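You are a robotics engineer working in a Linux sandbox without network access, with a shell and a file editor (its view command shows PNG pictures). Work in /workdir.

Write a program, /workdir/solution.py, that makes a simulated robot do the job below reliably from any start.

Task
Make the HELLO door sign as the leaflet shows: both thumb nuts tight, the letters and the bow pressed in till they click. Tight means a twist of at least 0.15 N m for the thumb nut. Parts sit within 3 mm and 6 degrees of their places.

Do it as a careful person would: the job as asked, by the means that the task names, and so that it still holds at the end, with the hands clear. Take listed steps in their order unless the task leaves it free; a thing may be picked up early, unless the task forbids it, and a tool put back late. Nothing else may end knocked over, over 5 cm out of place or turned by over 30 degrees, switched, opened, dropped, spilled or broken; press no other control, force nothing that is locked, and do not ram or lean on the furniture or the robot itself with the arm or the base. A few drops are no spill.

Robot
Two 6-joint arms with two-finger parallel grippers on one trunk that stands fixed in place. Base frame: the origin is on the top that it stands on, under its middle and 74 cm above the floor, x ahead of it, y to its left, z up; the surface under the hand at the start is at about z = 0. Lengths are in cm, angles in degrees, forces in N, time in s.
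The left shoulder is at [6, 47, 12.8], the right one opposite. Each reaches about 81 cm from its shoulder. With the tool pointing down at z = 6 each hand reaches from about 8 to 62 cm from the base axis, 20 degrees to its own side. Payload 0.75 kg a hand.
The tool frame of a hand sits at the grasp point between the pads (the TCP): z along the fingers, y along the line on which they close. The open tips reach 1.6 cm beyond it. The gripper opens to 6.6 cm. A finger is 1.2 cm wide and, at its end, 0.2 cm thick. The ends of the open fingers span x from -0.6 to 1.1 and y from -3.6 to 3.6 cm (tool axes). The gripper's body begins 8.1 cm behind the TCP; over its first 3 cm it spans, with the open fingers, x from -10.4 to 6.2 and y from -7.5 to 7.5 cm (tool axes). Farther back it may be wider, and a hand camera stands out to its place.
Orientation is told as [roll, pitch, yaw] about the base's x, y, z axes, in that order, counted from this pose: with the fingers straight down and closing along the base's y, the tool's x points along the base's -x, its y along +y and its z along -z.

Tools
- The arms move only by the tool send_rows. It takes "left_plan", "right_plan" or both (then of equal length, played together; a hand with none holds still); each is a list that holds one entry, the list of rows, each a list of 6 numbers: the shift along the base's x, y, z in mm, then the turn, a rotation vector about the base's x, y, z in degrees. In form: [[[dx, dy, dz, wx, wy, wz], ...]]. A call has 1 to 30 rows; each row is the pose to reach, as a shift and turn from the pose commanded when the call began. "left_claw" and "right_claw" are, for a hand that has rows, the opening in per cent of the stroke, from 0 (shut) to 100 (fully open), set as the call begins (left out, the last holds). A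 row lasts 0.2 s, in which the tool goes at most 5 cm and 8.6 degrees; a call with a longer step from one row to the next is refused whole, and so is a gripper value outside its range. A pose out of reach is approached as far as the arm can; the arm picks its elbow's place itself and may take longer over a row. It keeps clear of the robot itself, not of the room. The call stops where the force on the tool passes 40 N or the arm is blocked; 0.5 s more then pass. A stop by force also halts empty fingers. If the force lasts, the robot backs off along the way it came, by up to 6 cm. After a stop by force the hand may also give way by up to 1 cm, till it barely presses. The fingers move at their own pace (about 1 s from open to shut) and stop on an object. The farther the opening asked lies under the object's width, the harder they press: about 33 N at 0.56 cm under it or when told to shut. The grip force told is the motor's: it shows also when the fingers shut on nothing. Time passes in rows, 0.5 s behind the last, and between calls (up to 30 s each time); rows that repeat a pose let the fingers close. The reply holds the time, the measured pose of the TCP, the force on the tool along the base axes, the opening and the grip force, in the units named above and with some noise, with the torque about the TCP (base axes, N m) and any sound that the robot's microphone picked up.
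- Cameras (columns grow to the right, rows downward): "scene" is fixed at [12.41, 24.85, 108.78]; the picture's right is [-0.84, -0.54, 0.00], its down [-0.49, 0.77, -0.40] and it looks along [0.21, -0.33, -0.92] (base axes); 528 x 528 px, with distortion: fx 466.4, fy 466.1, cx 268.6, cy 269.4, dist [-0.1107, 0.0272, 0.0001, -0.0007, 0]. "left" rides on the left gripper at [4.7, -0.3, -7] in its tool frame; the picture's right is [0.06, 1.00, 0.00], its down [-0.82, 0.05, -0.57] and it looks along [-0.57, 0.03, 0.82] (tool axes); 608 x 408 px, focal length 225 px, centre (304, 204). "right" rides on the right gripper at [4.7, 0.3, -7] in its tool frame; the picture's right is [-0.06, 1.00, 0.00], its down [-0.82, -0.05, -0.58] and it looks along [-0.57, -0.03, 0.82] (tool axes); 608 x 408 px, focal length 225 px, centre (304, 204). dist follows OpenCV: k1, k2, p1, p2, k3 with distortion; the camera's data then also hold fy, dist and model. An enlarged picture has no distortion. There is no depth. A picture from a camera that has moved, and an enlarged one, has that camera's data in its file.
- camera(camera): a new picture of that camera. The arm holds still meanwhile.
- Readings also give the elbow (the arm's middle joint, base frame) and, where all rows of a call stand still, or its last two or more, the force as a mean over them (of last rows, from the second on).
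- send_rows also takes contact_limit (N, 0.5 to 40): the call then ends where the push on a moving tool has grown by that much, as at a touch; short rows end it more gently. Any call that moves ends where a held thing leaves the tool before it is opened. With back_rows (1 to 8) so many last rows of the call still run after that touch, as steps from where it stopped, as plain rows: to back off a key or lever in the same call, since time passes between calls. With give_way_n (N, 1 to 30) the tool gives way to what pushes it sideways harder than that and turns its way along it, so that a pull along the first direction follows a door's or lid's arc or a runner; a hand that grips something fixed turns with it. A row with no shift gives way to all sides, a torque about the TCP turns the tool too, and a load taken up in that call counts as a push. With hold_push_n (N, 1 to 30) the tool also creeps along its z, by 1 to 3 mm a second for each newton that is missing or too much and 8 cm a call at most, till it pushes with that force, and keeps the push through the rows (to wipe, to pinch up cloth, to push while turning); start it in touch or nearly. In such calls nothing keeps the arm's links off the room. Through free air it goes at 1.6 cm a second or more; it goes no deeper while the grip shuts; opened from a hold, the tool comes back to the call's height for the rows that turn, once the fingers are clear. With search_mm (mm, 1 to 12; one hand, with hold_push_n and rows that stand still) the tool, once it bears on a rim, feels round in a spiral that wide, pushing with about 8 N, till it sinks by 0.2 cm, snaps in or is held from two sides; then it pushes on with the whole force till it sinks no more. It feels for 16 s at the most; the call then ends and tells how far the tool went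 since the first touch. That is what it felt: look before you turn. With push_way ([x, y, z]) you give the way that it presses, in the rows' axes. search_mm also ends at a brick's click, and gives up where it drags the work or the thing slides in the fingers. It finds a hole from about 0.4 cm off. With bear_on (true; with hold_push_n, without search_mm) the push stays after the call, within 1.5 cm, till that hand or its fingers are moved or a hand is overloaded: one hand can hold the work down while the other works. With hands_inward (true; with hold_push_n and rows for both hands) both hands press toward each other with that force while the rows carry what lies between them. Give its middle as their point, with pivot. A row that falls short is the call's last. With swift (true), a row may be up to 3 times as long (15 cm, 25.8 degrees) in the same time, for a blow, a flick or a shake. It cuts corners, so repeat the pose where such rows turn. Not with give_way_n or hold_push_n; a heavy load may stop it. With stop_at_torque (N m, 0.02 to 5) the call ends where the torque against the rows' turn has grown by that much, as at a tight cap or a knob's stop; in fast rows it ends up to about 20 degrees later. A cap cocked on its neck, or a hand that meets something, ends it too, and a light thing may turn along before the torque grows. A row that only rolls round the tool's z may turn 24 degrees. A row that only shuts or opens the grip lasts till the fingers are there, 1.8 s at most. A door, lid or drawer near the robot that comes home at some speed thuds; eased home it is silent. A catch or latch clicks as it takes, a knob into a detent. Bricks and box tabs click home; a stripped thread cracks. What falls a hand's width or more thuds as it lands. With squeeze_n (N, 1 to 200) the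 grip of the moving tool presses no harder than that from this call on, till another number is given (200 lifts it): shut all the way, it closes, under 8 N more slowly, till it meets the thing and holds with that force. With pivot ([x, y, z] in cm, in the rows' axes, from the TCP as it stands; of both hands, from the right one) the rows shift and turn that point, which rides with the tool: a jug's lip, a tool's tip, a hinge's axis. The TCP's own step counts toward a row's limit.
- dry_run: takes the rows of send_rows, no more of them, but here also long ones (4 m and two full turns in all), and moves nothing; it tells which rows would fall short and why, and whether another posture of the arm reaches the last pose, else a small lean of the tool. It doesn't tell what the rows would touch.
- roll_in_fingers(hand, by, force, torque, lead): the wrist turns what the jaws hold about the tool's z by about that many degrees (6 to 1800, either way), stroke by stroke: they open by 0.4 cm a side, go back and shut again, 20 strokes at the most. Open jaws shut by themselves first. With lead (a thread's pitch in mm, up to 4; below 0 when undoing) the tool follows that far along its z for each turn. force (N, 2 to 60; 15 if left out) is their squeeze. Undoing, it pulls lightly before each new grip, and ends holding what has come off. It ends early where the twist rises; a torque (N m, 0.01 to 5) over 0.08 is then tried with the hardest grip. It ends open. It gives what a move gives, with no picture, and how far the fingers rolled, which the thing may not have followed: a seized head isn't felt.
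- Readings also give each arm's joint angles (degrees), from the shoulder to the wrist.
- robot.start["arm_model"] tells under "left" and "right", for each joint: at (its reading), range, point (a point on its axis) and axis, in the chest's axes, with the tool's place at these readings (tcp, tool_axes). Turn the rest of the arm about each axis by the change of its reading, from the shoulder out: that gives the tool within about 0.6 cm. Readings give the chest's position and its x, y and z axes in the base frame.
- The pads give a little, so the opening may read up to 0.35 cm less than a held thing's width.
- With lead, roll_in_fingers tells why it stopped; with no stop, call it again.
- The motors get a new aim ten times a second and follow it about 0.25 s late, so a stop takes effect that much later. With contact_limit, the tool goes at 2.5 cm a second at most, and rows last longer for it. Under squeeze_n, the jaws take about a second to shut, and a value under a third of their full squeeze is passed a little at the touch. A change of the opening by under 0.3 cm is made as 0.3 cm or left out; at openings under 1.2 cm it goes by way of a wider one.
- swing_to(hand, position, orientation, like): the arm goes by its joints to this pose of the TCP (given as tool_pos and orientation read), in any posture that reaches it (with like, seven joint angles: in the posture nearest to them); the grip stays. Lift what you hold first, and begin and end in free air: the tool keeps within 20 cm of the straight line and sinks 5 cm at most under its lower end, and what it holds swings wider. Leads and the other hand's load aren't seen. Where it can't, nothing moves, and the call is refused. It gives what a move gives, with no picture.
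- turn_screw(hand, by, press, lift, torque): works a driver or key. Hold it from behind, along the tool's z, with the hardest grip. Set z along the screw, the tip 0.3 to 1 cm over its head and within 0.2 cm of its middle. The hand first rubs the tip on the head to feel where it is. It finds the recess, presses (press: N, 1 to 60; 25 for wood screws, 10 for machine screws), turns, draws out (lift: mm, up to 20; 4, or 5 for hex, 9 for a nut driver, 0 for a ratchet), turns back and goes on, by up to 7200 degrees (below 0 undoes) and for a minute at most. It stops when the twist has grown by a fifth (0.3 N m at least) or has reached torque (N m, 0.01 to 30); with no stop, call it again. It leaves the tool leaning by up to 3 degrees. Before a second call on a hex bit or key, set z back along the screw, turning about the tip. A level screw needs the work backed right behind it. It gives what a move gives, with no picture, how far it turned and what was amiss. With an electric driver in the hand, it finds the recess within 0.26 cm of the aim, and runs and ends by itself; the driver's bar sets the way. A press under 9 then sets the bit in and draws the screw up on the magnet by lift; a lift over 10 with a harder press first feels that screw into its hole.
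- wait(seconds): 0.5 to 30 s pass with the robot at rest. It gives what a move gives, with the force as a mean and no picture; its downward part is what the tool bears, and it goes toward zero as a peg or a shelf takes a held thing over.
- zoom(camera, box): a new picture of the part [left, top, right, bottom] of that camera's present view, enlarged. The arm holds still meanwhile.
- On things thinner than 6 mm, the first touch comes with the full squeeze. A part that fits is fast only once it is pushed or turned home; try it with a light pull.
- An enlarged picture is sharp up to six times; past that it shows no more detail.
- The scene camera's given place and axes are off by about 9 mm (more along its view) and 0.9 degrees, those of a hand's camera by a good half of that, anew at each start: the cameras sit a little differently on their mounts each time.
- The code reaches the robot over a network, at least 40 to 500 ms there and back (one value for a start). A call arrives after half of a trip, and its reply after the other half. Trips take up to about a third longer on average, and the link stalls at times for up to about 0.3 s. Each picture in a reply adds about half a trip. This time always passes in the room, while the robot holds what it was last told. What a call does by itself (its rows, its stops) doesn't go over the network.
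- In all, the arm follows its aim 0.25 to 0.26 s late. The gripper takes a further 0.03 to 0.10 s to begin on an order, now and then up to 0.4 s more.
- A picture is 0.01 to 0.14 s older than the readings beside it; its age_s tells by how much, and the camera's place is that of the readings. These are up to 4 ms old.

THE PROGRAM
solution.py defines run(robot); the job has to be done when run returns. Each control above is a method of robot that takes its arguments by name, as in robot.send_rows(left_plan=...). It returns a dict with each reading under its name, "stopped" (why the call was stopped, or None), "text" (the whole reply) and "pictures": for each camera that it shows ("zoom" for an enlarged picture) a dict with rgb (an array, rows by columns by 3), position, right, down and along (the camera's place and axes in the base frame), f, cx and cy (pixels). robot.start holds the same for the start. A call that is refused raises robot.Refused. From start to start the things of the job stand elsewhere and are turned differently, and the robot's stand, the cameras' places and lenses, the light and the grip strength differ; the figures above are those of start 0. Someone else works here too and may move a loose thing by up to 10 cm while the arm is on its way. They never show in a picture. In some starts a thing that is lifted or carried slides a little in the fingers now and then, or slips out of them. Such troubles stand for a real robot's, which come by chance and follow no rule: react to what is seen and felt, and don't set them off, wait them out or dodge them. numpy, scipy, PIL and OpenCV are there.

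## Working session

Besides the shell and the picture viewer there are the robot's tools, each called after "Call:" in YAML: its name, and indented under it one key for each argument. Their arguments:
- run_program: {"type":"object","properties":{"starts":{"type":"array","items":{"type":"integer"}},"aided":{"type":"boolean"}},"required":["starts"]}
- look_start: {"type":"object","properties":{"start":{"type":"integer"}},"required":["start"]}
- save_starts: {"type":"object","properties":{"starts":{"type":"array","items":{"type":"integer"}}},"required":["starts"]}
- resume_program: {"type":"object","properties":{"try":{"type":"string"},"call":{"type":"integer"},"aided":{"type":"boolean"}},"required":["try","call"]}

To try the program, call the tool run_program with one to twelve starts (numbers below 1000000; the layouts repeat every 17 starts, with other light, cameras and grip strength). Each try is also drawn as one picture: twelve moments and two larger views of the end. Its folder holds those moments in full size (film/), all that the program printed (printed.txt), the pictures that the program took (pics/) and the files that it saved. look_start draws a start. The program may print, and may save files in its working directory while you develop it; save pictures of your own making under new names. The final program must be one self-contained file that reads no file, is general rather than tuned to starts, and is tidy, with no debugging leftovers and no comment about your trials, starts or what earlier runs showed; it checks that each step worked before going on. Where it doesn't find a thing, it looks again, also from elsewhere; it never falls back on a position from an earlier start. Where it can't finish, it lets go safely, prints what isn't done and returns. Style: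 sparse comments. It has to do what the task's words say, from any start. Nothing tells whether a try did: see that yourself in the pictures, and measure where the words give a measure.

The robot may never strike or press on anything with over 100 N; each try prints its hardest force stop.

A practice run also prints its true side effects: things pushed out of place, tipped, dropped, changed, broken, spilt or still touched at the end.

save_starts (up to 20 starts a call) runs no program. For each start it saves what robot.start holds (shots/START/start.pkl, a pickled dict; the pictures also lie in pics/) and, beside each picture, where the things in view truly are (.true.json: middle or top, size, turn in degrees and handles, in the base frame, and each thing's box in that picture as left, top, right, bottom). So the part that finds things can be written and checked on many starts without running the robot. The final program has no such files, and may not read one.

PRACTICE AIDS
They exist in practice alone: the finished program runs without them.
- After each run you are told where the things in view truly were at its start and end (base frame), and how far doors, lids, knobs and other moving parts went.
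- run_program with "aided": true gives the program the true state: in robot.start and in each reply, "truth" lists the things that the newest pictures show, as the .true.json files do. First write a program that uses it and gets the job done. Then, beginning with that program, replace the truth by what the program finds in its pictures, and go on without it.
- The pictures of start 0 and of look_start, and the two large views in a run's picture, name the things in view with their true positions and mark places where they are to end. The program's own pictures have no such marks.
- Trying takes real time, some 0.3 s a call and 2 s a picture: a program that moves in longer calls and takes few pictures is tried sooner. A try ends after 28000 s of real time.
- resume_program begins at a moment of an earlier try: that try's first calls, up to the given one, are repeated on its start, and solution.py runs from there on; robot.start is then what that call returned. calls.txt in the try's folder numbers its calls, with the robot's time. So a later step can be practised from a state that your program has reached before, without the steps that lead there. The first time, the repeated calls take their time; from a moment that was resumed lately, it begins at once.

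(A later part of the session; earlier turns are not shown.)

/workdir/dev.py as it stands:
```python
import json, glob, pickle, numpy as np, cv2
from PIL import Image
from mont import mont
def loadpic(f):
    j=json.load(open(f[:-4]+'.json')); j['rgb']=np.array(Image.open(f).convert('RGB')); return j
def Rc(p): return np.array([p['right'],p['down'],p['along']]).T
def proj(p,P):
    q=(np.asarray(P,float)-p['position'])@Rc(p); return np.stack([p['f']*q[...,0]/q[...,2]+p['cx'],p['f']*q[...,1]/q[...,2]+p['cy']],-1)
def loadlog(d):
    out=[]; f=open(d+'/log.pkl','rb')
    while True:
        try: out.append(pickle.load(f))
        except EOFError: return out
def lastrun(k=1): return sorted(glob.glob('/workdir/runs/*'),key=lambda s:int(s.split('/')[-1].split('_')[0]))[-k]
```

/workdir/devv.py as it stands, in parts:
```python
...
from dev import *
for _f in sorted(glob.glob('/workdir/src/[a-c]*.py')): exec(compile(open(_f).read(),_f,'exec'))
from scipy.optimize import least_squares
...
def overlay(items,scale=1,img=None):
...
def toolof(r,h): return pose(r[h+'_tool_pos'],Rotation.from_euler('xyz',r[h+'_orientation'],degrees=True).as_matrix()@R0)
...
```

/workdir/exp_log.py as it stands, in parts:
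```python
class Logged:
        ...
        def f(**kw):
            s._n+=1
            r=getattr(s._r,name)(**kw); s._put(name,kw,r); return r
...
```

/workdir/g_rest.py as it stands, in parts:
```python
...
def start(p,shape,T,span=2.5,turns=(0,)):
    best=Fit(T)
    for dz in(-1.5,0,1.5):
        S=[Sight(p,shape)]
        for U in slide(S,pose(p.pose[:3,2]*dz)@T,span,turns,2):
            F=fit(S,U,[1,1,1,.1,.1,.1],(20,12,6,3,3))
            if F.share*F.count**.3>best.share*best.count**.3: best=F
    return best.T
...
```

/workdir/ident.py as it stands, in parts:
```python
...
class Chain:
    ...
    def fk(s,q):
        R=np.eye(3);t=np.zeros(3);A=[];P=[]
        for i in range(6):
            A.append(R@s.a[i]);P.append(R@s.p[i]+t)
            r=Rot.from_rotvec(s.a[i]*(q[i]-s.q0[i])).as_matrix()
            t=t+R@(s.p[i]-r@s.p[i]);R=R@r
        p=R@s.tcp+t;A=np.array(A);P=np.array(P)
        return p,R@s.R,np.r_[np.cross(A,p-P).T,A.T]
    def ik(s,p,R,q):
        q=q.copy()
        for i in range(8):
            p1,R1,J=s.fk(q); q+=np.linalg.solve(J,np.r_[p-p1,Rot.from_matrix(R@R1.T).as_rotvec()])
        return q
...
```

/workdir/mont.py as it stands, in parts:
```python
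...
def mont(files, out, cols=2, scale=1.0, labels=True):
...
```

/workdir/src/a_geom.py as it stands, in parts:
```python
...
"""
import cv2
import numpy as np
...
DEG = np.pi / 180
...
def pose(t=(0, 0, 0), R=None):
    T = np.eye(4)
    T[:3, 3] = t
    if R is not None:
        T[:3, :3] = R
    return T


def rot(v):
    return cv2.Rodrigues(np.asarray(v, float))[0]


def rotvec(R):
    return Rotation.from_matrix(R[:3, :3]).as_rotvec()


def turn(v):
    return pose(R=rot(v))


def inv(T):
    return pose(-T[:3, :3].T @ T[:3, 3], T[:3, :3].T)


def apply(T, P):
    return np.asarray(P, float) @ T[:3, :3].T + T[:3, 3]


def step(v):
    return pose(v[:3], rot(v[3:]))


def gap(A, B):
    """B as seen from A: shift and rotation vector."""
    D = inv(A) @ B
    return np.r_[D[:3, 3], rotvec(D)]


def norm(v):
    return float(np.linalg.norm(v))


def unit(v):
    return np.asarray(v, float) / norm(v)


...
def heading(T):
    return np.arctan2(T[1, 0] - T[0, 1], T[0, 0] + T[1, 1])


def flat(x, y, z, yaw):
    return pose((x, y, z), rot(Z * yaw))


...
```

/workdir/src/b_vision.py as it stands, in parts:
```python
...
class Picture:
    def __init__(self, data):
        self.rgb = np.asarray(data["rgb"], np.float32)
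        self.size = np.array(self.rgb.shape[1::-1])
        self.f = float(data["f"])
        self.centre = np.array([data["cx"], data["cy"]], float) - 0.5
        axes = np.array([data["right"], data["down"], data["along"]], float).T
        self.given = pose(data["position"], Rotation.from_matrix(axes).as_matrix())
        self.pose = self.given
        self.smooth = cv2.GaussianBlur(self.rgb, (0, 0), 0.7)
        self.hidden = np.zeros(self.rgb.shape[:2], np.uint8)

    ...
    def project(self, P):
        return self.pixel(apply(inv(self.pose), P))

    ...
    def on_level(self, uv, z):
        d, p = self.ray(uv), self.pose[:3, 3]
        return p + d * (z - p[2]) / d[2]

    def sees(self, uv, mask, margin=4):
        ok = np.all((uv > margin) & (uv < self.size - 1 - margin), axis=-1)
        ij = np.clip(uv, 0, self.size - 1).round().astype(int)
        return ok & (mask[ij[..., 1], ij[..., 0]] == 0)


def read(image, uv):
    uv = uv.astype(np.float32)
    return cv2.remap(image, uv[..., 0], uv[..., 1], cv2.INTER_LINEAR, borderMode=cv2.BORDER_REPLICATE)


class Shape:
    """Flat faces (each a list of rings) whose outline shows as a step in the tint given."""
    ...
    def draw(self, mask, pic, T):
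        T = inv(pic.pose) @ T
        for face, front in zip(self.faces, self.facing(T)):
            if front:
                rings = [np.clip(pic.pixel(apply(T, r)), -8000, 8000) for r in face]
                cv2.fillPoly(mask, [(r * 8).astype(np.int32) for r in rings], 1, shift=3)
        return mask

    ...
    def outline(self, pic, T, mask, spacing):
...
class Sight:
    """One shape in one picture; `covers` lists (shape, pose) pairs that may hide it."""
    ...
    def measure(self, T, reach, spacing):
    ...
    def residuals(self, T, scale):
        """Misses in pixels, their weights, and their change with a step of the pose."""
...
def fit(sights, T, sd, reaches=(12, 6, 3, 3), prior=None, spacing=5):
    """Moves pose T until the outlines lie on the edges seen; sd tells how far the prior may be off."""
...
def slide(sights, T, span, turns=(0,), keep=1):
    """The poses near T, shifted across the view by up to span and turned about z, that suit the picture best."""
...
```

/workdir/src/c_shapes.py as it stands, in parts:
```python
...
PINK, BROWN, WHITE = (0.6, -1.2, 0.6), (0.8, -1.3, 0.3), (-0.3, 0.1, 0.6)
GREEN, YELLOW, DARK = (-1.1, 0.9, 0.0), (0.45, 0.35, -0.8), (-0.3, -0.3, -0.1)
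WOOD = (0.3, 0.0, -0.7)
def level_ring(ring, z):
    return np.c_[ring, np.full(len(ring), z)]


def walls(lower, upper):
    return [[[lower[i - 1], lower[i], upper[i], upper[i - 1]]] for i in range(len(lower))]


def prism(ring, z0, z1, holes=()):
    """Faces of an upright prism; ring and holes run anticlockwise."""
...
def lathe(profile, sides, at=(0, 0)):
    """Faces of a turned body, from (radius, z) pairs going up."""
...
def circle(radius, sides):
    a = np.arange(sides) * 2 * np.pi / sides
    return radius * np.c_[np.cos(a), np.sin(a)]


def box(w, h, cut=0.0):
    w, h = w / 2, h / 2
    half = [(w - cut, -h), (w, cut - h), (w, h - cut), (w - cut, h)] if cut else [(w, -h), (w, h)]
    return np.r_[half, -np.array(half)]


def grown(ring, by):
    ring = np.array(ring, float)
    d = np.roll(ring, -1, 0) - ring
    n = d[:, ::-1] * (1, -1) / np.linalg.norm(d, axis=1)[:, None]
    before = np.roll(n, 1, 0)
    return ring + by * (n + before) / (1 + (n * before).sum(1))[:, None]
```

View /workdir/v/a.png

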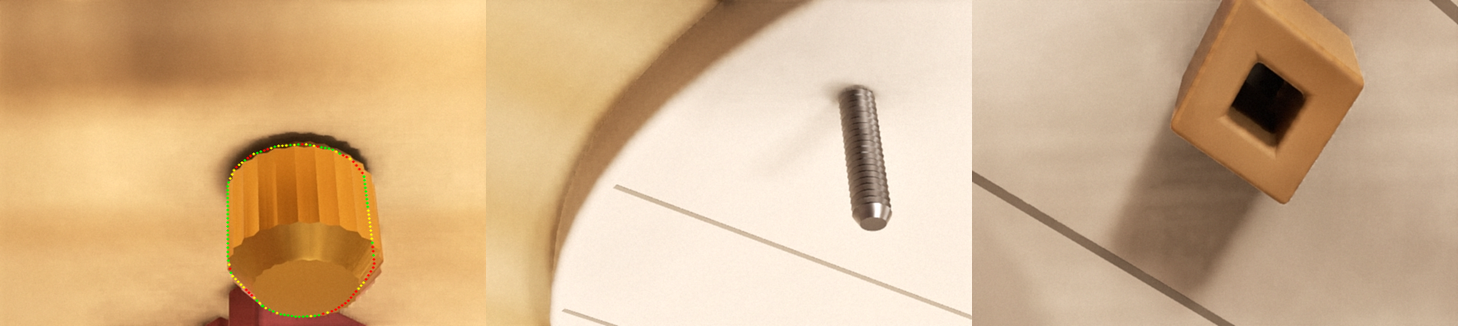

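```bash
cd /workdir && cat >> src/c_shapes.py <<'E'


def strip(a, b):
    return [[[a[i], a[i + 1], b[i + 1], b[i]]] for i in range(len(a) - 1)]


def mirrored(sheets, axis):
    return sheets + [[np.array(f[0]) * (1 - 2 * axis)] for f in sheets]


BOARD_TOP, ROUND_TOP, ROUND_RADIUS = 0.9, 2.1, 15.4
STUD_X, STUD_Y, STUD_TOP, PEG_Y, PEG_TOP = 13.1, -2.0, 2.1, 8.5, 1.8
PLANK_TOP, POCKET_DEPTH, LETTER_PITCH, LETTER_TOP = 1.2, 0.44, 4.2, 1.7
NUT_TOP, THREAD_PITCH_MM, HUB_TOP, BOW_TOP = 2.2, 0.8, 1.55, 3.72

H_HALF = np.array([(-1.8, -2.2), (-0.75, -2.2), (-0.75, -0.525), (0.75, -0.525), (0.75, -2.2), (1.8, -2.2)])
E_HALF = np.array([(-1.8, -2.2), (1.8, -2.2), (1.8, -1.3), (-0.75, -1.3), (-0.75, -0.45), (1.3, -0.45)])
GLYPHS = {"H": np.r_[H_HALF, -H_HALF],
          "E": np.r_[E_HALF, E_HALF[::-1] * (1, -1)],
          "L": np.array([(-1.8, -2.2), (1.8, -2.2), (1.8, -1.15), (-0.75, -1.15), (-0.75, 2.2), (-1.8, 2.2)]),
          "O": box(3.6, 4.4, 0.9)}


def letter_shape(name):
    return Shape(prism(GLYPHS[name], 0, LETTER_TOP, [box(1.5, 2.3, 0.3)] if name == "O" else []), PINK)


def plank_shape():
    ring = box(29.6, 5.8)
    pockets = [(grown(GLYPHS[name], 0.06) + ((i - 2) * LETTER_PITCH, 0))[::-1] for i, name in enumerate("HELLO")]
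    faces = [[level_ring(r, PLANK_TOP) for r in [ring] + pockets]]
    faces += walls(level_ring(ring, 0), level_ring(ring, PLANK_TOP))
    for r in pockets:
        faces += walls(level_ring(r, PLANK_TOP - POCKET_DEPTH), level_ring(r, PLANK_TOP))
    return Shape(faces, BROWN)


def leaf_shape():
    half = np.array([(0, 0), (0.156, 0.213), (0.447, 0.329), (0.747, 0.246), (1, 0)])
    blade = np.r_[half, half[-2:0:-1] * (1, -1)]
    leaves = [[np.c_[3 * blade @ rot(Z * angle)[:2, :2].T + (x, 0), 0.5 + 0.12 * blade[:, 0]]]
              for x, angle in ((6.42, 0), (5.63, 0.741), (3.81, 0.941), (1.87, 1.1))]
    stem = [[level_ring(box(14, 0.3), 0.5)]]
    sheets = stem + mirrored(leaves[:1] + mirrored(leaves[1:], Y), X)
    return Shape(prism(box(2.55, 2.55), 0, HUB_TOP, [box(1.47, 1.47)]), GREEN, sheets)


def bow_shape():
    """The origin is at the tip of the pin."""
    rings = [level_ring(box(1.69 - inset, 1.9 - inset, 0.28), z)
             for inset, z in ((0.32, 1.92), (0, 2.13), (0, 3.51), (0.32, BOW_TOP))]
    knot = [[rings[-1]], [rings[0][::-1]]] + sum((walls(a, b) for a, b in zip(rings, rings[1:])), [])
    x = np.array([0.6, 2.53, 3.57, 4.23, 4.6, 4.37, 3.62, 2.57, 0.6])
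    z = np.array([2.81, 3.6, 3.84, 3.6, 2.99, 2.19, 1.87, 2.12, 2.93])
    loop = strip(np.c_[x, -0.515 - 0.1835 * x, z], np.c_[x, 0.442 + 0.379 * x, z])
    inner = [(0.1, -0.8, 2.6), (0.46, -2, 2.24), (0.9, -3.2, 2.4), (1.38, -4.49, 2.44)]
    outer = [(0.83, -0.6, 2.61), (1.69, -1.7, 2.25), (2.52, -2.7, 2.35), (3.37, -3.74, 2.45)]
    tail = strip(inner[:3], outer[:3]) + [[inner[2:] + [(2.36, -3.56, 2.31)] + outer[:1:-1]]]
    return Shape(knot, YELLOW, mirrored(loop + tail, X))


def nut_shape():
    return Shape(lathe([(0.8, 0), (0.8, 0.25), (1.3, 0.26), (1.3, 1.72), (0.85, NUT_TOP)], 16), YELLOW)


def round_shapes():
    grooves = [[(side * (np.sqrt(ROUND_RADIUS ** 2 - y * y) - 0.7), y, 0) for side in (-1, 1)]
               for y in (11.5, 7, 2.5, -6.5, -11)]
    stud = [(0.26, 0), (0.26, STUD_TOP - 0.12), (0.17, STUD_TOP)]
    return (Shape([[level_ring(circle(ROUND_RADIUS, 96), 0)]], WHITE, lines=grooves),
            Shape(lathe(stud, 12, (-STUD_X, STUD_Y)) + lathe(stud, 12, (STUD_X, STUD_Y)), DARK),
            Shape(prism(box(1.35, 1.35) + (0, PEG_Y), 0, PEG_TOP), WOOD))


BLADE = np.array([(-2.3, 0.607, -4.4), (-0.128, 0, 1.6), (0.858, 0, 1.6), (0.858, 0.174, 1.6), (1.81, 2.435, -3.3),
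                  (1.77, 9, -3.45), (-2.3, 9, -4.4)])
KNUCKLE = np.array([(-2.3, 0.6, -4.4), (3.08, 0.45, -5.22), (3.08, 9, -5.22), (-2.3, 9, -4.4)])
PALM = np.array([(-2.3, -9, -4.4), (-2.3, 9, -4.4), (-2.3, 9, -8), (-2.3, -9, -8)])


def finger_shape(opening, whole=False):
    sheets = mirrored([[ring + Y * opening / 2] for ring in ([BLADE, KNUCKLE] if whole else [BLADE])], Y)
    return Shape([], DARK, sheets + ([[PALM]] if whole else []))


DISC, STUDS, PEG = round_shapes()
SHAPES = {"plank": plank_shape(), "nut": nut_shape(), "leaf": leaf_shape(), "bow": bow_shape(),
          **{name: letter_shape(name) for name in GLYPHS}}
E
cat > an3.py <<'E'
from devv import *
from ident import Chain,rpy2R
L=loadlog('runs/006_start0'); st=L[0][2]; ch=Chain(st,'right')
print(np.array(st['arm_model']['right']['range']).tolist()); print(ch.p.round(1).tolist(), ch.tcp.round(1))
T=toolof(st,'right'); cp,cR=T[:3,3],T[:3,:3]; S=[];TAU=[];PP=[]
for n,kw,r in L[1:]:
    if 'right_plan' in kw:
        row=np.array(kw['right_plan'][0][-1]); cp=cp+row[:3]/10; cR=rot(row[3:]*DEG)@cR
    q=np.radians(r['right_joint angles'])[[0,1,3,4,5,6]]; M=toolof(r,'right'); qm=ch.ik(M[:3,3],M[:3,:3],q); qc=ch.ik(cp,cR,q)
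    p,R,J=ch.fk(qm); F=np.array(r.get('right_mean force',r['right_ft_force'])); Tq=np.array(r['right_wrist_torque'])
    Jw=J[:3]+np.cross(J[3:].T,-R[:,2]*20).T
    S.append((qc-qm)/DEG); TAU.append(Jw.T@F/100+J[3:].T@Tq); PP.append(M[:3,3])
S=np.array(S);TAU=np.array(TAU)
for j in range(6):
    a=np.polyfit(TAU[:,j],S[:,j],1); e=S[:,j]-np.polyval(a,TAU[:,j]); print(j,'Kp',round(-57.3/a[0]),'off',a[1].round(2),'res',e.std().round(3),'slack sd',S[:,j].std().round(2),'res by part',[round(x.mean(),2) for x in np.array_split(e[38:],6)],'ac',np.corrcoef(e[39:-1],e[40:])[0,1].round(2))
print(np.c_[S,TAU][38+24:38+48,[0,6,3,9]].round(2).T)
E
python3 an3.py
```

```text
[[-175.0, 175.0], [-104.0, 70.0], [0.0, 0.0], [2.0, 178.0], [-175.0, 175.0], [-105.0, 126.0], [-175.0, 175.0]]
[[6.0, -47.0, 8.0], [6.0, -47.0, 12.8], [5.7, -47.1, 43.4], [24.6, -41.6, 47.0], [34.1, -38.9, 48.8], [34.0, -38.9, 38.3]] [ 33.9 -38.9  28.8]
0 Kp 123 off -0.22 res 0.093 slack sd 0.12 res by part [np.float64(0.01), np.float64(-0.04), np.float64(0.02), np.float64(0.01), np.float64(-0.05), np.float64(-0.03)] ac 0.35
1 Kp 90 off -0.18 res 0.118 slack sd 0.73 res by part [np.float64(-0.0), np.float64(-0.05), np.float64(-0.02), np.float64(0.02), np.float64(-0.01), np.float64(0.01)] ac 0.34
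2 Kp 153 off -0.78 res 0.172 slack sd 0.38 res by part [np.float64(-0.06), np.float64(0.05), np.float64(0.04), np.float64(-0.02), np.float64(-0.02), np.float64(0.04)] ac 0.5
3 Kp 48 off 0.41 res 0.116 slack sd 0.13 res by part [np.float64(-0.03), np.float64(-0.05), np.float64(-0.03), np.float64(0.05), np.float64(0.1), np.float64(0.05)] ac 0.16
4 Kp 63 off 0.35 res 0.152 slack sd 0.24 res by part [np.float64(0.05), np.float64(-0.02), np.float64(-0.03), np.float64(0.07), np.float64(0.08), np.float64(-0.1)] ac 0.36
5 Kp 17 off -0.41 res 0.2 slack sd 0.22 res by part [np.float64(-0.09), np.float64(-0.11), np.float64(0.07), np.float64(0.02), np.float64(-0.07), np.float64(-0.01)] ac 0.48
[[-0.34 -0.17 -0.13 -0.13 -0.07 -0.1  -0.07 -0.32 -0.49 -0.36 -0.32 -0.35 -0.33 -0.32 -0.31 -0.4  -0.5  -0.44 -0.47 -0.2  -0.17 -0.13 -0.06 -0.02]
 [-0.01 -0.24 -0.24 -0.08 -0.28 -0.22 -0.13 -0.03  0.    0.25  0.15  0.34  0.18  0.14  0.06  0.06  0.2   0.05  0.22 -0.15 -0.09 -0.26 -0.02 -0.17]
 [ 0.37  0.37  0.37  0.37  0.37  0.37  0.37  0.37  0.36  0.35  0.42  0.42  0.35  0.36  0.37  0.38  0.39  0.32  0.33  0.33  0.32  0.39  0.38  0.38]
 [-0.01 -0.03 -0.02  0.01 -0.02 -0.02 -0.01 -0.03 -0.01 -0.03  0.   -0.01  0.03 -0.03  0.02  0.01 -0.04  0.01  0.01 -0.01  0.   -0.03 -0.04 -0.01]]
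```

```bash
cd /workdir && cat > src/d_arm.py <<'E'


# ---------------------------------------------------------------- the arms

JOINTS = [0, 1, 3, 4, 5, 6]
STIFFNESS = np.array([90.0, 90, 140, 35, 55, 10])  # N m per rad
DOWN = np.diag([-1.0, 1, -1])
STROKE, TIP, WRIST = 6.6, 1.6, 20.0


def tool_down(at, yaw):
    return pose(at, rot(Z * yaw) @ DOWN)


def raised(T, by):
    return pose(Z * by) @ T


class Arm:
    """One arm with its camera. Poses given and taken are true ones; joint angles are as read."""

    def __init__(self, robot, side):
        self.robot, self.side = robot, side
        model, chest = robot.start["arm_model"][side], np.array(robot.start["chest position"])
        self.zero = np.array(model["at"])[JOINTS] * DEG
        self.limits = np.array(model["range"])[JOINTS] * DEG
        self.points = np.array(model["point"])[JOINTS] + chest
        self.axes = np.array([unit(model["axis"][j]) for j in JOINTS])
        self.home = pose(np.array(model["tcp"]) + chest, Rotation.from_matrix(np.array(model["tool_axes"]).T).as_matrix())
        self.shoulder = self.points[1]
        self.offsets, self.shift = np.zeros(6), np.zeros(3)
        self.sightings = []
        self.lag = np.array([[0.11, 0.7, 0.4, 0.1, 0.3, 0.15], [-0.11, -1.5, -0.45, -0.1, -0.15, -0.15]]) * DEG
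        self.note(robot.start)
        self.aim = self.q + self.strain()
        self.nominal_mount = inv(self.chain(self.q)[0]) @ Picture(robot.start["pictures"][side]).given
        self.mount = self.nominal_mount
        self.heard = ""

    def chain(self, q):
        R, t, axes, points = np.eye(3), np.zeros(3), np.empty((6, 3)), np.empty((6, 3))
        for j in range(6):
            axes[j], points[j] = R @ self.axes[j], R @ self.points[j] + t
            R = R @ rot(self.axes[j] * (q[j] - self.zero[j]))
            t = points[j] - R @ self.points[j]
        T = pose(t, R) @ self.home
        return T, np.r_[np.cross(axes, T[:3, 3] - points).T, axes.T]

    def invert(self, T, q):
        for _ in range(25):
            now, J = self.chain(q)
            miss = np.r_[T[:3, 3] - now[:3, 3], cv2.Rodrigues(T[:3, :3] @ now[:3, :3].T)[0].ravel()]
            if np.abs(miss).max() < 1e-4:
                return q
            change = np.linalg.solve(J.T @ J + 1e-5 * np.eye(6), J.T @ miss)
            q = q + change / max(1, np.abs(change).max() / 0.5)
        return None

    def place(self, q):
        return pose(self.shift) @ self.chain(q + self.offsets)[0]

    @property
    def tool(self):
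        return self.place(self.q)

    def solve(self, T, near=None):
        """Joint angles for a pose, or None where it is out of comfortable reach."""
        T = pose(-self.shift) @ T
        out = apply(T, -Z * WRIST) - self.shoulder
        if norm(out) > 59.0:
            return None
        seed = near
        if near is None:
            seed = np.array([np.arctan2(out[1], out[0]), 0.2, 1.3, 0, 1.5, 0])
            seed[5] = rotvec(inv(self.chain(seed)[0]) @ T)[2] * np.sign(self.axes[5] @ self.home[:3, 2])
        q = self.invert(T, seed)
        if q is None:
            return None
        q = q - self.offsets
        if near is None:
            q[5] = (q[5] + np.pi) % (2 * np.pi) - np.pi
        margin = (4 if near is None else 1) * DEG
        return q if np.all((q > self.limits[:, 0] + margin) & (q < self.limits[:, 1] - margin)) else None

    def note(self, reply):
        get = lambda name: reply[f"{self.side}_{name}"]
        read_pose = pose(get("tool_pos"), Rotation.from_euler("xyz", get("orientation"), degrees=True).as_matrix() @ DOWN)
        angles = np.array(get("joint angles"))[JOINTS] * DEG
        q = self.invert(read_pose, angles)
        self.q = angles if q is None else q
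        self.opening = get("opening")
        self.force = np.array(reply.get(f"{self.side}_mean force", get("ft_force")))
        self.torque = np.array(get("wrist_torque"))

    def strain(self):
        """How far the joints' aims lie from the joints, by the motors' torque."""
        T, J = self.chain(self.q)
        at_wrist = J[:3] + np.cross(J[3:].T, -T[:3, 2] * WRIST).T
        return -(at_wrist.T @ self.force / 100 + J[3:].T @ self.torque) / STIFFNESS

    def call(self, name, **args):
        reply = getattr(self.robot, name)(**args)
        self.note(reply)
        self.heard += reply["text"].lower()
        return reply

    def play(self, aims, opening=None, **extra):
        """Sends joint aims as rows. Tells whether all of them ran."""
        poses = [self.chain(self.aim)[0]]
        for aim in aims:
            A, B = poses[-1], self.chain(aim)[0]
            move, spin = B[:3, 3] - A[:3, 3], rotvec(B[:3, :3] @ A[:3, :3].T)
            n = int(max(norm(move) / 4.8, norm(spin) / (8.3 * DEG))) + 1
            poses += [pose(A[:3, 3] + move * k / n, rot(spin * k / n) @ A[:3, :3]) for k in range(1, n + 1)]
        if opening is not None:
            extra[self.side + "_claw"] = float(np.clip(opening / STROKE * 100, 0, 100))
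        while len(poses) > 1:
            A = poses[0]
            rows = [np.r_[(B[:3, 3] - A[:3, 3]) * 10, rotvec(B[:3, :3] @ A[:3, :3].T) / DEG] for B in poses[1:31]]
            far = [k for k, row in enumerate(rows) if norm(row[3:]) > 165]
            rows = rows[:far[0]] if far else rows
            reply = self.call("send_rows", **{self.side + "_plan": [np.round(rows, 3).tolist()]}, **extra)
            poses = poses[len(rows):]
            if reply["stopped"] or any("out of reach" in key for key in reply):
                log("stopped", self.side, reply["stopped"], [key for key in reply if "out of reach" in key])  #dbg
                self.aim = self.q + self.strain()
                return False
        self.aim = np.array(aims[-1])
        return True

    def follow(self, path, opening=None, **extra):
        """Goes along joint angles. Each aim leads its joint by the friction's lag, and lets go of it at the end."""
        begin, aims, way = self.q, [], np.zeros(6)
        for before, q in zip([begin] + path, path):
            way = np.where(np.abs(q - before) > 0.02 * DEG, np.sign(q - before), way)
            aims.append(q + self.lag[0] * (way > 0) + self.lag[1] * (way < 0))
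        done = self.play(aims + aims[-1:] * 2 + path[-1:], opening, **extra)
        if done:
            drift = 0.3 * (self.q + self.strain() - self.aim)
            self.aim = self.aim + drift
            short = np.clip(path[-1] - self.q + drift, -0.4 * DEG, 0.4 * DEG)
            trace("follow", self.side, begin, path[-1], self.q, way, self.lag.copy(), drift)  #dbg
            slid = (self.q - begin) * way > 0.3 * DEG
            self.lag += 0.3 * short * np.array([slid & (way > 0), slid & (way < 0)])
        return done

    def swing(self, T, opening=None, pace=1.0):
        """Moves through free air by the joints."""
        goal = self.solve(T)
        if goal is None:
            return False
        samples = [self.place(self.q + (goal - self.q) * s) for s in np.linspace(0, 1, 9)]
        moves = np.array([gap(A, B) for A, B in zip(samples, samples[1:])])
        n = int(8 * max(np.linalg.norm(moves[:, :3], axis=1).max() / 4, np.linalg.norm(moves[:, 3:], axis=1).max() / 0.13) / pace) + 2
        marks = np.minimum(np.arange(1, n + 1) / (n - 0.7), 1)
        return self.follow([self.q + (goal - self.q) * s for s in marks], opening)

    def line(self, T, opening=None, pace=1.0, **extra):
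        A, q, path = self.tool, self.q, []
        move = gap(A, T)
        n = int(max(norm(move[:3]) / 2.5, norm(move[3:]) / 0.11) / pace) + 1
        for k in range(1, n + 1):
            q = self.solve(A @ step(move * k / n), q)
            if q is None:
                return False
            path.append(q)
        return self.follow(path, opening, **extra)

    def settle(self, T, within=0.08, tries=4):
        for _ in range(tries):
            miss = gap(self.tool, T)
            if max(norm(miss[:2]), abs(miss[2]) / 2, 6 * norm(miss[3:])) < within:
                return True
            self.line(T)
        return norm(gap(self.tool, T)[:3]) < 3 * within

    def grip(self, opening, **extra):
        self.play([self.aim] * 2, opening, **extra)

    def picture(self, box=None):
        """A picture whose pose is the camera's true one, with the fingers masked."""
        if box is None:
            pic = Picture(self.robot.camera(camera=self.side)["pictures"][self.side])
        else:
            pic = Picture(self.robot.zoom(camera=self.side, box=box)["pictures"]["zoom"])
        q = self.invert(pic.given @ inv(self.nominal_mount), self.q)
        self.q = pic.q = self.q if q is None else q
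        pic.opening = self.opening
        return self.locate_camera(pic)

    def locate_camera(self, pic):
        pic.tool = self.place(pic.q)
        pic.pose = pic.tool @ self.mount
        mask = finger_shape(pic.opening, True).draw(np.zeros_like(pic.hidden), pic, pic.tool)
        grow = 2 * int(pic.f / 80) + 3
        pic.hidden = cv2.dilate(mask, np.ones((grow, grow), np.uint8))
        return pic

    def calibrate_mount(self, pics):
        """Finds where the camera sits on the hand from the fingers' outline."""
        sights = []
        for original in pics:
            pic = copy.copy(original)
            pic.rgb = np.maximum(pic.rgb, 0.36 * np.percentile(pic.rgb, 80))
            pic.smooth, pic.pose = cv2.GaussianBlur(pic.rgb, (0, 0), 0.7), self.nominal_mount
            pic.hidden = np.ones_like(pic.hidden)
            half = int(pic.opening * 16 + 90)
            pic.hidden[:330, pic.size[0] // 2 - half:pic.size[0] // 2 + half] = 0
            sights.append(Sight(pic, finger_shape(pic.opening)))
        sd = [0.6, 0.6, 0.9, 0.008, 0.008, 0.008]
        best = max((fit(sights, slide(sights[:1], pose(self.nominal_mount[:3, 2] * depth), 1.5)[0], sd,
                        (10, 6, 3, 3), np.eye(4)) for depth in (-2.2, -1.1, 0, 1.1, 2.2)), key=lambda f: f.share)
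        if best.share > 0.6:
            self.mount = inv(best.T) @ self.nominal_mount
        return best.share

    def calibrate_joints(self, pic, seen, known):
        """Refines the joints' zero errors from a thing seen at one pose and known to be at another."""
        self.sightings.append((pic.q, known @ inv(seen) @ pic.tool))
        noise = np.r_[[0.07] * 3, [0.25 * DEG] * 3]
        spread = np.r_[np.array([1.2, 0.5, 0.5, 3, 3, 3]) * DEG, 2, 2, 0.3]
        for _ in range(3):
            rows, misses = [np.diag(1 / spread)], [-np.r_[self.offsets, self.shift] / spread]
            for q, T in self.sightings:
                now, J = self.chain(q + self.offsets)
                rows.append(np.c_[J, np.eye(6, 3)] / noise[:, None])
                misses.append(np.r_[T[:3, 3] - now[:3, 3] - self.shift, rotvec(T[:3, :3] @ now[:3, :3].T)] / noise)
            change = np.linalg.lstsq(np.concatenate(rows), np.concatenate(misses), rcond=None)[0]
            self.offsets, self.shift = self.offsets + change[:6], self.shift + change[6:]
E
sed -i 's/^import cv2$/import copy\n\nimport cv2/' src/a_geom.py
python3 - <<'E'
from devv import *
st=pickle.load(open('shots/0/start.pkl','rb')); print(list(st)); print(st['pictures']['scene'].keys())
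import json
for s in range(17):
    t=json.load(open(glob.glob(f'shots/{s}/pics/*scene*.true.json')[0])); st=pickle.load(open(f'shots/{s}/start.pkl','rb'))
    print(s,st['chest position'],np.round(st['left_tool_pos']),np.round(st['right_tool_pos']),np.round(st['pictures']['scene']['position']),round(st['pictures']['scene']['f']),st['pictures']['scene']['rgb'].shape[:2],len(t['things']))
E
```

```text
['stopped', 'text', 'time', 'left_tool_pos', 'left_orientation', 'left_ft_force', 'left_wrist_torque', 'left_opening', 'left_finger_force', 'left_joint angles', 'left_elbow', 'right_tool_pos', 'right_orientation', 'right_ft_force', 'right_wrist_torque', 'right_opening', 'right_finger_force', 'right_joint angles', 'right_elbow', 'chest position', 'chest axes', 'pictures', 'arm_model']
dict_keys(['position', 'right', 'down', 'along', 'f', 'cx', 'cy', 'fy', 'dist', 'model', 'age_s', 'rgb'])
0 [0.0, 0.02, 12.78] [40. 47. 28.] [ 34. -39.  29.] [ 12.  25. 109.] 466 (528, 528) 12
1 [-0.0, -0.01, 12.79] [40. 47. 20.] [ 29. -36.  35.] [ 12.  -9. 119.] 416 (528, 528) 11
2 [0.0, 0.01, 12.79] [40. 47. 29.] [ 30. -46.  29.] [ 10. -25. 116.] 471 (528, 528) 10
3 [0.01, -0.01, 12.82] [40. 47. 26.] [ 30. -35.  26.] [  9. -13. 117.] 446 (528, 528) 12
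4 [0.0, 0.01, 12.81] [40. 47. 27.] [ 31. -39.  28.] [  2.  45. 102.] 536 (528, 528) 12
5 [0.01, 0.01, 12.79] [40. 47. 20.] [ 33. -41.  34.] [-15.  28. 143.] 552 (528, 528) 10
6 [0.01, -0.0, 12.8] [40. 47. 20.] [ 34. -38.  31.] [ -6.  10. 113.] 370 (528, 528) 12
7 [-0.0, 0.01, 12.79] [40. 47. 29.] [ 26. -39.  29.] [  8.  52. 101.] 499 (528, 528) 12
8 [0.0, -0.02, 12.82] [40. 47. 25.] [ 37. -39.  26.] [ 13.  14. 116.] 401 (528, 528) 12
9 [0.02, -0.0, 12.8] [40. 47. 20.] [ 28. -31.  34.] [  7.  28. 107.] 462 (528, 528) 12
10 [0.01, -0.0, 12.8] [40. 47. 20.] [ 29. -31.  35.] [-11.   4. 110.] 399 (528, 528) 12
11 [-0.02, 0.0, 12.81] [40. 47. 29.] [ 35. -37.  30.] [ -1.  47. 100.] 506 (528, 528) 12
12 [-0.01, -0.0, 12.8] [29. -1. 22.] [ 33. -50.  29.] [ -9. -12. 145.] 611 (528, 528) 13
13 [0.01, -0.01, 12.81] [40. 47. 20.] [ 34. -38.  33.] [  6.  26. 116.] 458 (528, 528) 12
14 [-0.0, 0.0, 12.81] [40. 47. 20.] [ 27. -32.  35.] [ 10.  11. 115.] 464 (528, 528) 12
15 [-0.01, 0.0, 12.8] [40. 47. 29.] [ 32. -35.  29.] [  9. -15. 112.] 464 (528, 528) 12
16 [0.0, -0.0, 12.8] [40. 47. 20.] [ 35. -40.  32.] [-15.  15. 150.] 502 (528, 528) 12
```

```bash
cd /workdir && python3 - <<'E'
s=open('src/b_vision.py').read()
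s=s.replace('''        self.centre = np.array([data["cx"], data["cy"]], float) - 0.5
''','''        self.centre = np.array([data["cx"], data["cy"]], float) - 0.5
        self.lens = np.array([[self.f, 0, self.centre[0]], [0, self.f, self.centre[1]], [0, 0, 1]])
        self.dist = np.array(data.get("dist", np.zeros(5)), float)
        if self.dist.any():
            self.rgb = cv2.undistort(self.rgb, self.lens, self.dist)
''')
s=s.replace('''    def sees(self''','''    def box_round(self, P):
        """The zoom box that holds these points, in the camera's raw picture."""
        Q = apply(inv(self.pose), P)
        uv = cv2.projectPoints(Q, np.zeros(3), np.zeros(3), self.lens, self.dist)[0][:, 0]
        half = self.size / 2 * np.clip((np.ptp(uv, axis=0) / self.size).max(), 1 / 6, 1)
        middle = np.clip((uv.min(0) + uv.max(0)) / 2, half, self.size - half)
        return [int(v) for v in np.r_[middle - half, middle + half]]

    def sees(self''')
open('src/b_vision.py','w').write(s)
E
sed -i "s#src/\[a-c\]\*.py#src/[a-e]*.py#" devv.py
cat > t1.py <<'E'
from devv import *
import time
ims=[]
for s in range(17):
    st=pickle.load(open(f'shots/{s}/start.pkl','rb')); p=Picture(st['pictures']['scene']); t=time.time()
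    S=[Sight(p,DISC)]; Fs=[]
    for c in [(35,y) for y in (-30,-10,10)]:
        U=slide(S,flat(*c,ROUND_TOP,0),16)[0]; U=flat(*p.on_level(p.project(U[:3,3]),ROUND_TOP),0)
        Fs.append(fit([Sight(p,Shape(DISC.faces,WHITE))],U,[3,3,1.5,.015,.015,.01],(8,4,3)))
    F=max(Fs,key=lambda f:f.share); print(s,[round(f.share,2) for f in Fs],F.T[:3,3].round(1),round(time.time()-t,2))
    ims.append(overlay([(Sight(p,Shape(DISC.faces,WHITE)),F.T)]))
mont(ims,'v/a.png',6,.5)
E
python3 t1.py
```

```text
0 [1.0, 1.0, 1.0] [38.2 -9.3  1.2] 0.04
1 [0.29, 1.0, 1.0] [36.8 -9.9  1.3] 0.04
2 [1.0, 1.0, 0.11] [ 38.5 -10.3   0.7] 0.04
3 [0.25, 1.0, 0.21] [ 38.  -11.1   2.9] 0.04
4 [1.0, 1.0, 1.0] [ 37.9 -13.9   2.1] 0.04
5 [1.0, 1.0, 1.0] [36.6 -7.2  3. ] 0.04
6 [1.0, 1.0, 1.0] [ 35.4 -10.    1. ] 0.04
7 [1.0, 1.0, 1.0] [37.8 -7.5  2.6] 0.04
8 [1.0, 1.0, 1.0] [36.1 -8.   2.3] 0.04
9 [1.0, 1.0, 1.0] [37.1 -8.9  2.6] 0.04
10 [0.21, 1.0, 1.0] [36.5 -9.   3.4] 0.04
11 [1.0, 1.0, 1.0] [ 37.9 -10.3   2. ] 0.04
12 [0.31, 0.9, 0.9] [35.7 -6.8  2.7] 0.04
13 [1.0, 1.0, 1.0] [ 38.8 -10.4   3.9] 0.04
14 [1.0, 1.0, 1.0] [38.8 -8.   2.5] 0.04
15 [0.19, 1.0, 1.0] [37.4 -7.8  2.3] 0.04
16 [0.3, 1.0, 1.0] [38.9 -8.   2.8] 0.04
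```

View /workdir/v/a.png

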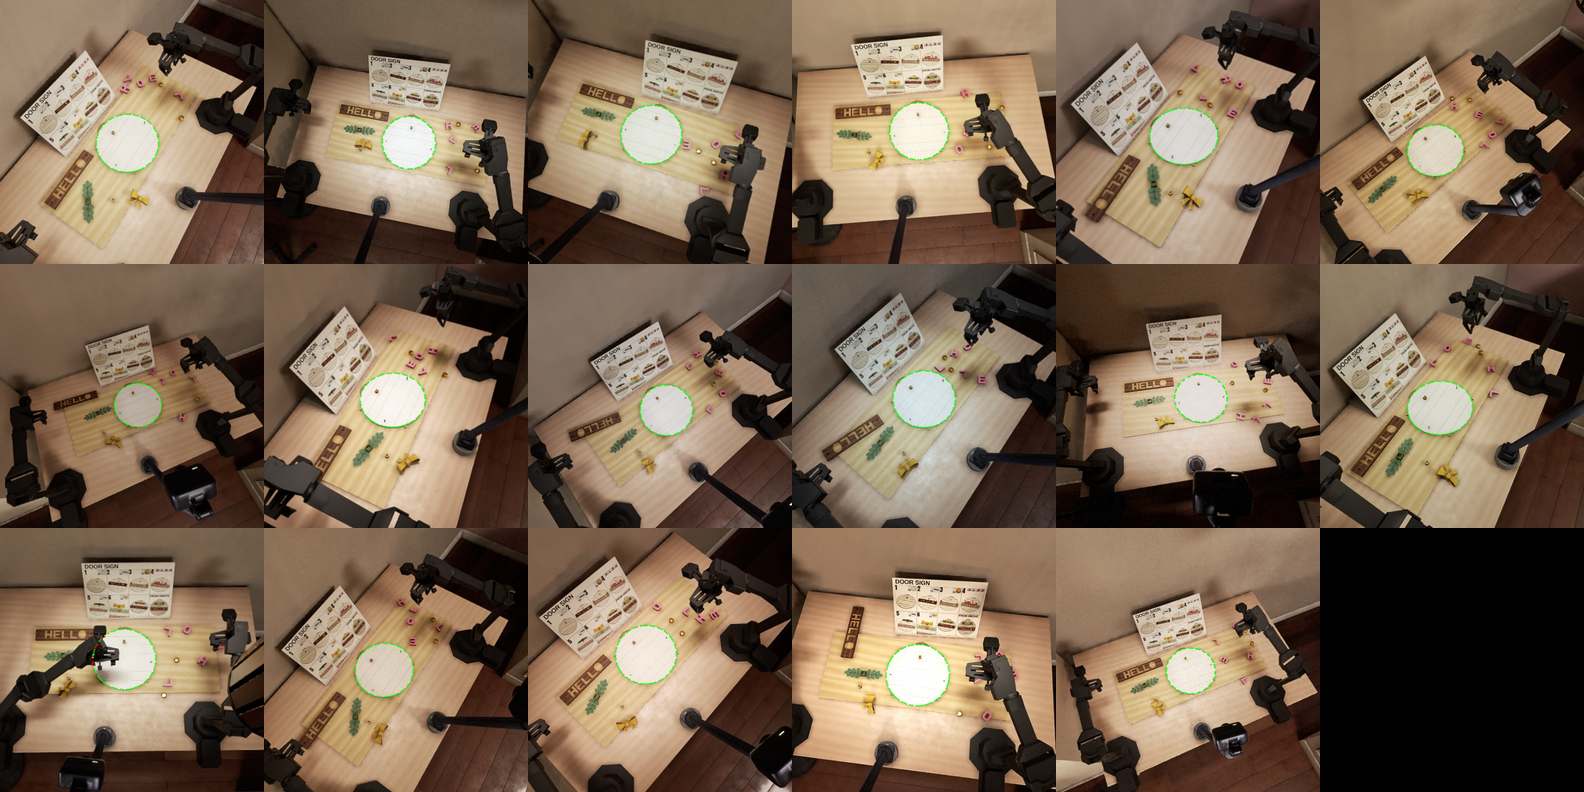

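```bash
cd /workdir && cat > src/e_find.py <<'E'


# ---------------------------------------------------------------- finding things

RIM = Shape(DISC.faces, WHITE)


def find_round(pic):
    """The round's middle, wherever it lies on the table."""
    fits = []
    for x in (25, 45):
        for y in (-30, -10, 10, 30):
            near = slide([Sight(pic, RIM)], flat(x, y, ROUND_TOP, 0), 16)[0]
            near = pose(pic.on_level(pic.project(near[:3, 3]), ROUND_TOP))
            fits.append(fit([Sight(pic, RIM)], near, [3, 3, 1.5, 0.015, 0.015, 0.01], (8, 4, 3)))
    return max(fits, key=lambda f: f.share * min(f.count, 50))


def turn_round(pic, T):
    """The round's whole pose, by its grooves, studs and peg."""
    sd = [1, 1, 1.5, 0.01, 0.01, 0.1]
    T = fit([Sight(pic, RIM)], T, sd[:5] + [0.001], (12, 6, 3)).T
    marks = [Sight(pic, PEG), Sight(pic, STUDS)]

    def score(U):
        return sum(s.residuals(U, 4)[1].mean() for s in marks if s.measure(U, 5, 3))

    turns = sorted((T @ turn(Z * a * DEG) for a in range(0, 360, 3)), key=score)[-3:]
    return max((fit(marks + [Sight(pic, DISC)], U, sd, (6, 4, 3)) for U in turns), key=lambda f: f.share)
E
cat > src/f_job.py <<'E'


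# ---------------------------------------------------------------- the job

class Trouble(Exception):
    pass


def viewpoint(at, height, yaw):
    """A pose from which the camera has the point in the clear band beyond the fingers."""
    back = 4.7 - (height + 7) * np.tan(12 * DEG)
    return tool_down(np.array([at[0], at[1], at[2] + height]) + rot(Z * yaw) @ X * back, yaw)


class Job:
    def __init__(self, robot):
        self.robot = robot
        self.left, self.right = Arm(robot, "left"), Arm(robot, "right")
        self.overview = Picture(robot.start["pictures"]["scene"])
        self.scene_fix = np.eye(4)
        self.round = None

    def scene(self, at=None, size=None):
        if at is None:
            pic = Picture(self.robot.camera(camera="scene")["pictures"]["scene"])
        else:
            box_ = self.overview.box_round(level_ring(circle(size, 12) + at[:2], ROUND_TOP))
            pic = Picture(self.robot.zoom(camera="scene", box=box_)["pictures"]["zoom"])
        pic.pose = self.scene_fix @ pic.given
        return pic

    def rest(self, arm):
        side = np.sign(arm.shoulder[1])
        self.travel(arm, tool_down(arm.shoulder * (1, 1, 0) + (28, 4 * side, 22), 0))

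    def travel(self, arm, T, opening=None, pace=1.0):
        """Up, across and down."""
        level = 12.0
        if arm.tool[2, 3] < level - 1:
            arm.line(raised(arm.tool, level - arm.tool[2, 3]), pace=pace)
        over = raised(T, max(0, level - T[2, 3]))
        if not arm.swing(over, opening, pace):
            return False
        return over[2, 3] == T[2, 3] or arm.line(T, pace=pace)

    def survey(self):
        if self.left.tool[1, 3] < 30:
            self.rest(self.left)
        found = find_round(self.scene())
        pic = self.scene(found.T[:3, 3], 19)
        found = turn_round(pic, found.T)
        log("round", round(found.share, 2), found.T[:3, 3], heading(found.T) / DEG)  #dbg
        middle = pic.on_level(pic.project(found.T[:3, 3]), ROUND_TOP)
        self.scene_fix = pose(middle - found.T[:3, 3])
        self.overview.pose = self.scene_fix @ self.overview.given
        self.round = flat(*middle, heading(found.T))

    def calibrate(self, arm):
        """Learns where the camera sits and how the readings err, from pictures of the fingers and the round."""
        inward = unit((self.round[:3, 3] - arm.shoulder) * (1, 1, 0))
        reach = min(norm((self.round[:3, 3] - arm.shoulder)[:2]), 53)
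        at = arm.shoulder * (1, 1, 0) + inward * reach + Z * 13
        out = np.arctan2(inward[1], inward[0])
        self.travel(arm, tool_down(at - inward * 4, out), 2.6)
        pics = [arm.picture()]
        arm.grip(STROKE)
        pics.insert(0, arm.picture())
        share = arm.calibrate_mount(pics)
        log(arm.side, "mount", round(share, 2), gap(arm.nominal_mount, arm.mount))  #dbg
        for turned in (0, 70, -70):
            if turned:
                arm.swing(tool_down(at - inward * 2, out + turned * DEG))
            pic = arm.locate_camera(pics[0]) if not turned else arm.picture()
            sights = [Sight(pic, shape) for shape in (DISC, STUDS, PEG)]
            sd = [2, 2, 1, 0.08, 0.08, 0.08]
            tries = [self.round] + slide(sights[:1], self.round, 4, np.array([-8, -4, 0, 4, 8]) * DEG, 2)
            found = max((fit(sights, fit(sights[:1], T, sd, (30, 20, 12, 6), self.round).T, sd, (6, 3, 3), self.round)
                         for T in tries), key=lambda f: f.share)
            log(arm.side, "round", round(found.share, 2), found.count, gap(self.round, found.T) / ([1] * 3 + [DEG] * 3), found.sd[3:] / DEG)  #dbg
            show(sights, found.T)  #dbg
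            if found.share > 0.6:
                arm.calibrate_joints(pic, found.T, self.round)
        log(arm.side, "offsets", arm.offsets / DEG, arm.shift)  #dbg
E
cat > dbg.py <<'E'


import pickle as _pickle
np.set_printoptions(precision=2, suppress=True, linewidth=200)
_D = dict(n=0, t=0.0, k=0, truth={})
_logf, _tracef = open("log.txt", "w"), open("trace.pkl", "wb")


def log(*a):
    print(f"[{_D['n']} {_D['t']:.0f}s]", *[round(x, 2) if isinstance(x, float) else x for x in a], file=_logf, flush=True)


def trace(*a):
    _pickle.dump((_D["n"],) + a, _tracef); _tracef.flush()


def show(sights, T, name=""):
    pic = sights[0].pic
    im = pic.rgb.astype(np.uint8).copy()
    im[sights[0].mask > 0, 2] = 110
    for s in sights:
        if not s.measure(T, 3, 5):
            continue
        miss, w, J = s.residuals(T, 1.2)
        for p, m, ww in zip(pic.project(apply(T, s.P)), miss, w):
            c = (0, 255, 0) if ww > 0 and abs(m) < 1 else (0, 200, 255) if ww > 0 and abs(m) < 2 else (255, 0, 0)
            cv2.circle(im, tuple((p * 8).astype(int)), 8, c, -1, cv2.LINE_AA, 3)
    _D["k"] += 1
    cv2.imwrite(f"o{_D['n']:04d}_{_D['k']:03d}{name}.jpg", im[..., ::-1])


def keep(pic, tag, **more):
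    _D["k"] += 1
    d = {k: v for k, v in pic.__dict__.items() if k != "smooth" and not k.startswith("_")}
    d["rgb"] = pic.rgb.astype(np.uint8)
    _pickle.dump((d, more), open(f"k{_D['n']:04d}_{_D['k']:03d}_{tag}.pkl", "wb"))


class Logged:
    def __init__(s, r):
        s._r = r; s.start = r.start; s.Refused = r.Refused
        s._f = open("log.pkl", "wb"); s._put("start", {}, r.start)

    def _put(s, name, kw, r):
        r = dict(r)
        r["pictures"] = {c: {k: v for k, v in p.items() if k != "rgb"} for c, p in r.get("pictures", {}).items()}
        _D["t"] = r.get("time", _D["t"])
        if "truth" in r:
            _D["truth"] = r["truth"]
        _pickle.dump((name, kw, r), s._f); s._f.flush()

    def __getattr__(s, name):
        def f(**kw):
            _D["n"] += 1
            r = getattr(s._r, name)(**kw); s._put(name, kw, r)
            extra = [l for l in r.get("text", "").split("\n") if l and not l.startswith(("time", "left_", "right_", "chest"))]
            if extra and name not in ("camera", "zoom"):
                log("  <" + name + ">", " | ".join(extra)[:300])
            return r
        return f
E
cat > build.py <<'E'
"""python3 build.py [test file | final]"""
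import sys,glob
mode=sys.argv[1] if len(sys.argv)>1 else 'dev'
src=''.join(open(f).read() for f in sorted(glob.glob('/workdir/src/*.py')))
if mode=='final': src=''.join(l for l in src.splitlines(True) if not l.rstrip().endswith('#dbg'))
else:
    src+=open('/workdir/dbg.py').read()
    if mode!='dev': src+='\n\n'+open(mode).read()
    src+='\n\n_run = run\n\n\ndef run(robot):\n    _run(Logged(robot))\n'
compile(src,'solution.py','exec'); open('/workdir/solution.py','w').write(src)
E
cat > x1.py <<'E'
def run(robot):
    j=Job(robot); j.survey()
    keep(j.scene(np.array([38,20,0]),24),'sceneL'); keep(j.scene(np.array([38,-42,0]),24),'sceneR')
    j.calibrate(j.right)
    for y in (-34,-50):
        j.travel(j.right,viewpoint((38,y,1),27,np.pi/2)); keep(j.right.picture(),'handR')
    j.rest(j.right)
    j.calibrate(j.left)
    for y in (15,28):
        j.travel(j.left,viewpoint((38,y,1),27,-np.pi/2)); keep(j.left.picture(),'handL')
E
python3 build.py x1.py
```

```text
(no output)
```

Call:
run_program:
  starts: [0,1]

```text
start 0: the program ran to its end; ended at 52 s after 29 calls; force stops 0; side effects: none; picture: runs/007_start0/film.png
truly, at the start (base frame, cm): sign plank middle [50.5, 20.5, 1.5], turned -90.0 degrees; leaf spray middle [37.3, 24.5, 1.7], turned -52.0 degrees; thumb nut middle [40.2, -47.6, 2.0], turned 76.0 degrees; thumb nut middle [20.9, -35.0, 2.0], turned 80.0 degrees; h-shaped letter middle [55.4, -34.4, 1.8], turned 94.0 degrees; e-shaped letter middle [46.3, -49.0, 1.8], turned -136.0 degrees; l-shaped letter middle [59.0, -41.6, 0.9], turned -36.0 degrees; l-shaped letter middle [28.0, -45.6, 1.8], turned 47.0 degrees; o-shaped letter middle [50.2, -42.2, 1.8], turned 53.0 degrees; yellow bow middle [18.3, 12.4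, 1.7], turned -173.0 degrees; door round middle [38.4, -9.0, 2.5], turned -90.0 degrees; sign board middle [38.0, -9.0, 1.4], turned -90.0 degrees
truly, at the end (base frame, cm): sign plank middle [50.5, 20.5, 1.5], turned -90.0 degrees; leaf spray middle [37.3, 24.5, 1.7], turned -52.0 degrees; thumb nut middle [40.2, -47.6, 2.0], turned 76.0 degrees; thumb nut middle [20.9, -35.0, 2.0], turned 80.0 degrees; h-shaped letter middle [55.4, -34.4, 1.8], turned 94.0 degrees; e-shaped letter middle [46.3, -49.0, 1.8], turned -136.0 degrees; l-shaped letter middle [59.0, -41.6, 0.9], turned -36.0 degrees; l-shaped letter middle [28.0, -45.6, 1.8], turned 47.0 degrees; o-shaped letter middle [50.2, -42.2, 1.8], turned 53.0 degrees; yellow bow middle [18.3, 12.4, 1.7], turned -173.0 degrees

start 1: the program ran to its end; ended at 49 s after 29 calls; force stops 0; side effects: none; picture: runs/007_start1/film.png
truly, at the start (base frame, cm): sign plank middle [50.5, 20.5, 1.5], turned -90.0 degrees; leaf spray middle [39.5, 21.0, 1.7], turned -86.0 degrees; thumb nut middle [28.2, -49.5, 2.0], turned 70.0 degrees; thumb nut middle [53.3, -35.9, 2.0], turned 112.0 degrees; h-shaped letter middle [51.4, -30.5, 1.8], turned 100.0 degrees; e-shaped letter middle [52.8, -46.5, 1.8], turned 135.0 degrees; l-shaped letter middle [43.9, -34.1, 1.8], turned -113.0 degrees; l-shaped letter middle [25.6, -33.1, 1.8], turned 68.0 degrees; o-shaped letter middle [49.1, -55.6, 1.6], turned 78.0 degrees; yellow bow middle [31.8, 16.2, 2.2], turned 89.0 degrees; door round middle [38.4, -9.0, 2.5], turned -90.0 degrees
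truly, at the end (base frame, cm): sign plank middle [50.5, 20.5, 1.5], turned -90.0 degrees; leaf spray middle [39.5, 21.0, 1.7], turned -86.0 degrees; thumb nut middle [28.2, -49.5, 2.0], turned 70.0 degrees; thumb nut middle [53.3, -35.9, 2.0], turned 112.0 degrees; h-shaped letter middle [51.4, -30.5, 1.8], turned 100.0 degrees; e-shaped letter middle [52.8, -46.5, 1.8], turned 135.0 degrees; l-shaped letter middle [43.9, -34.1, 1.8], turned -113.0 degrees; l-shaped letter middle [25.6, -33.1, 1.8], turned 68.0 degrees; o-shaped letter middle [49.1, -55.6, 1.6], turned 78.0 degrees; yellow bow middle [31.8, 16.2, 2.2], turned 89.0 degrees
```

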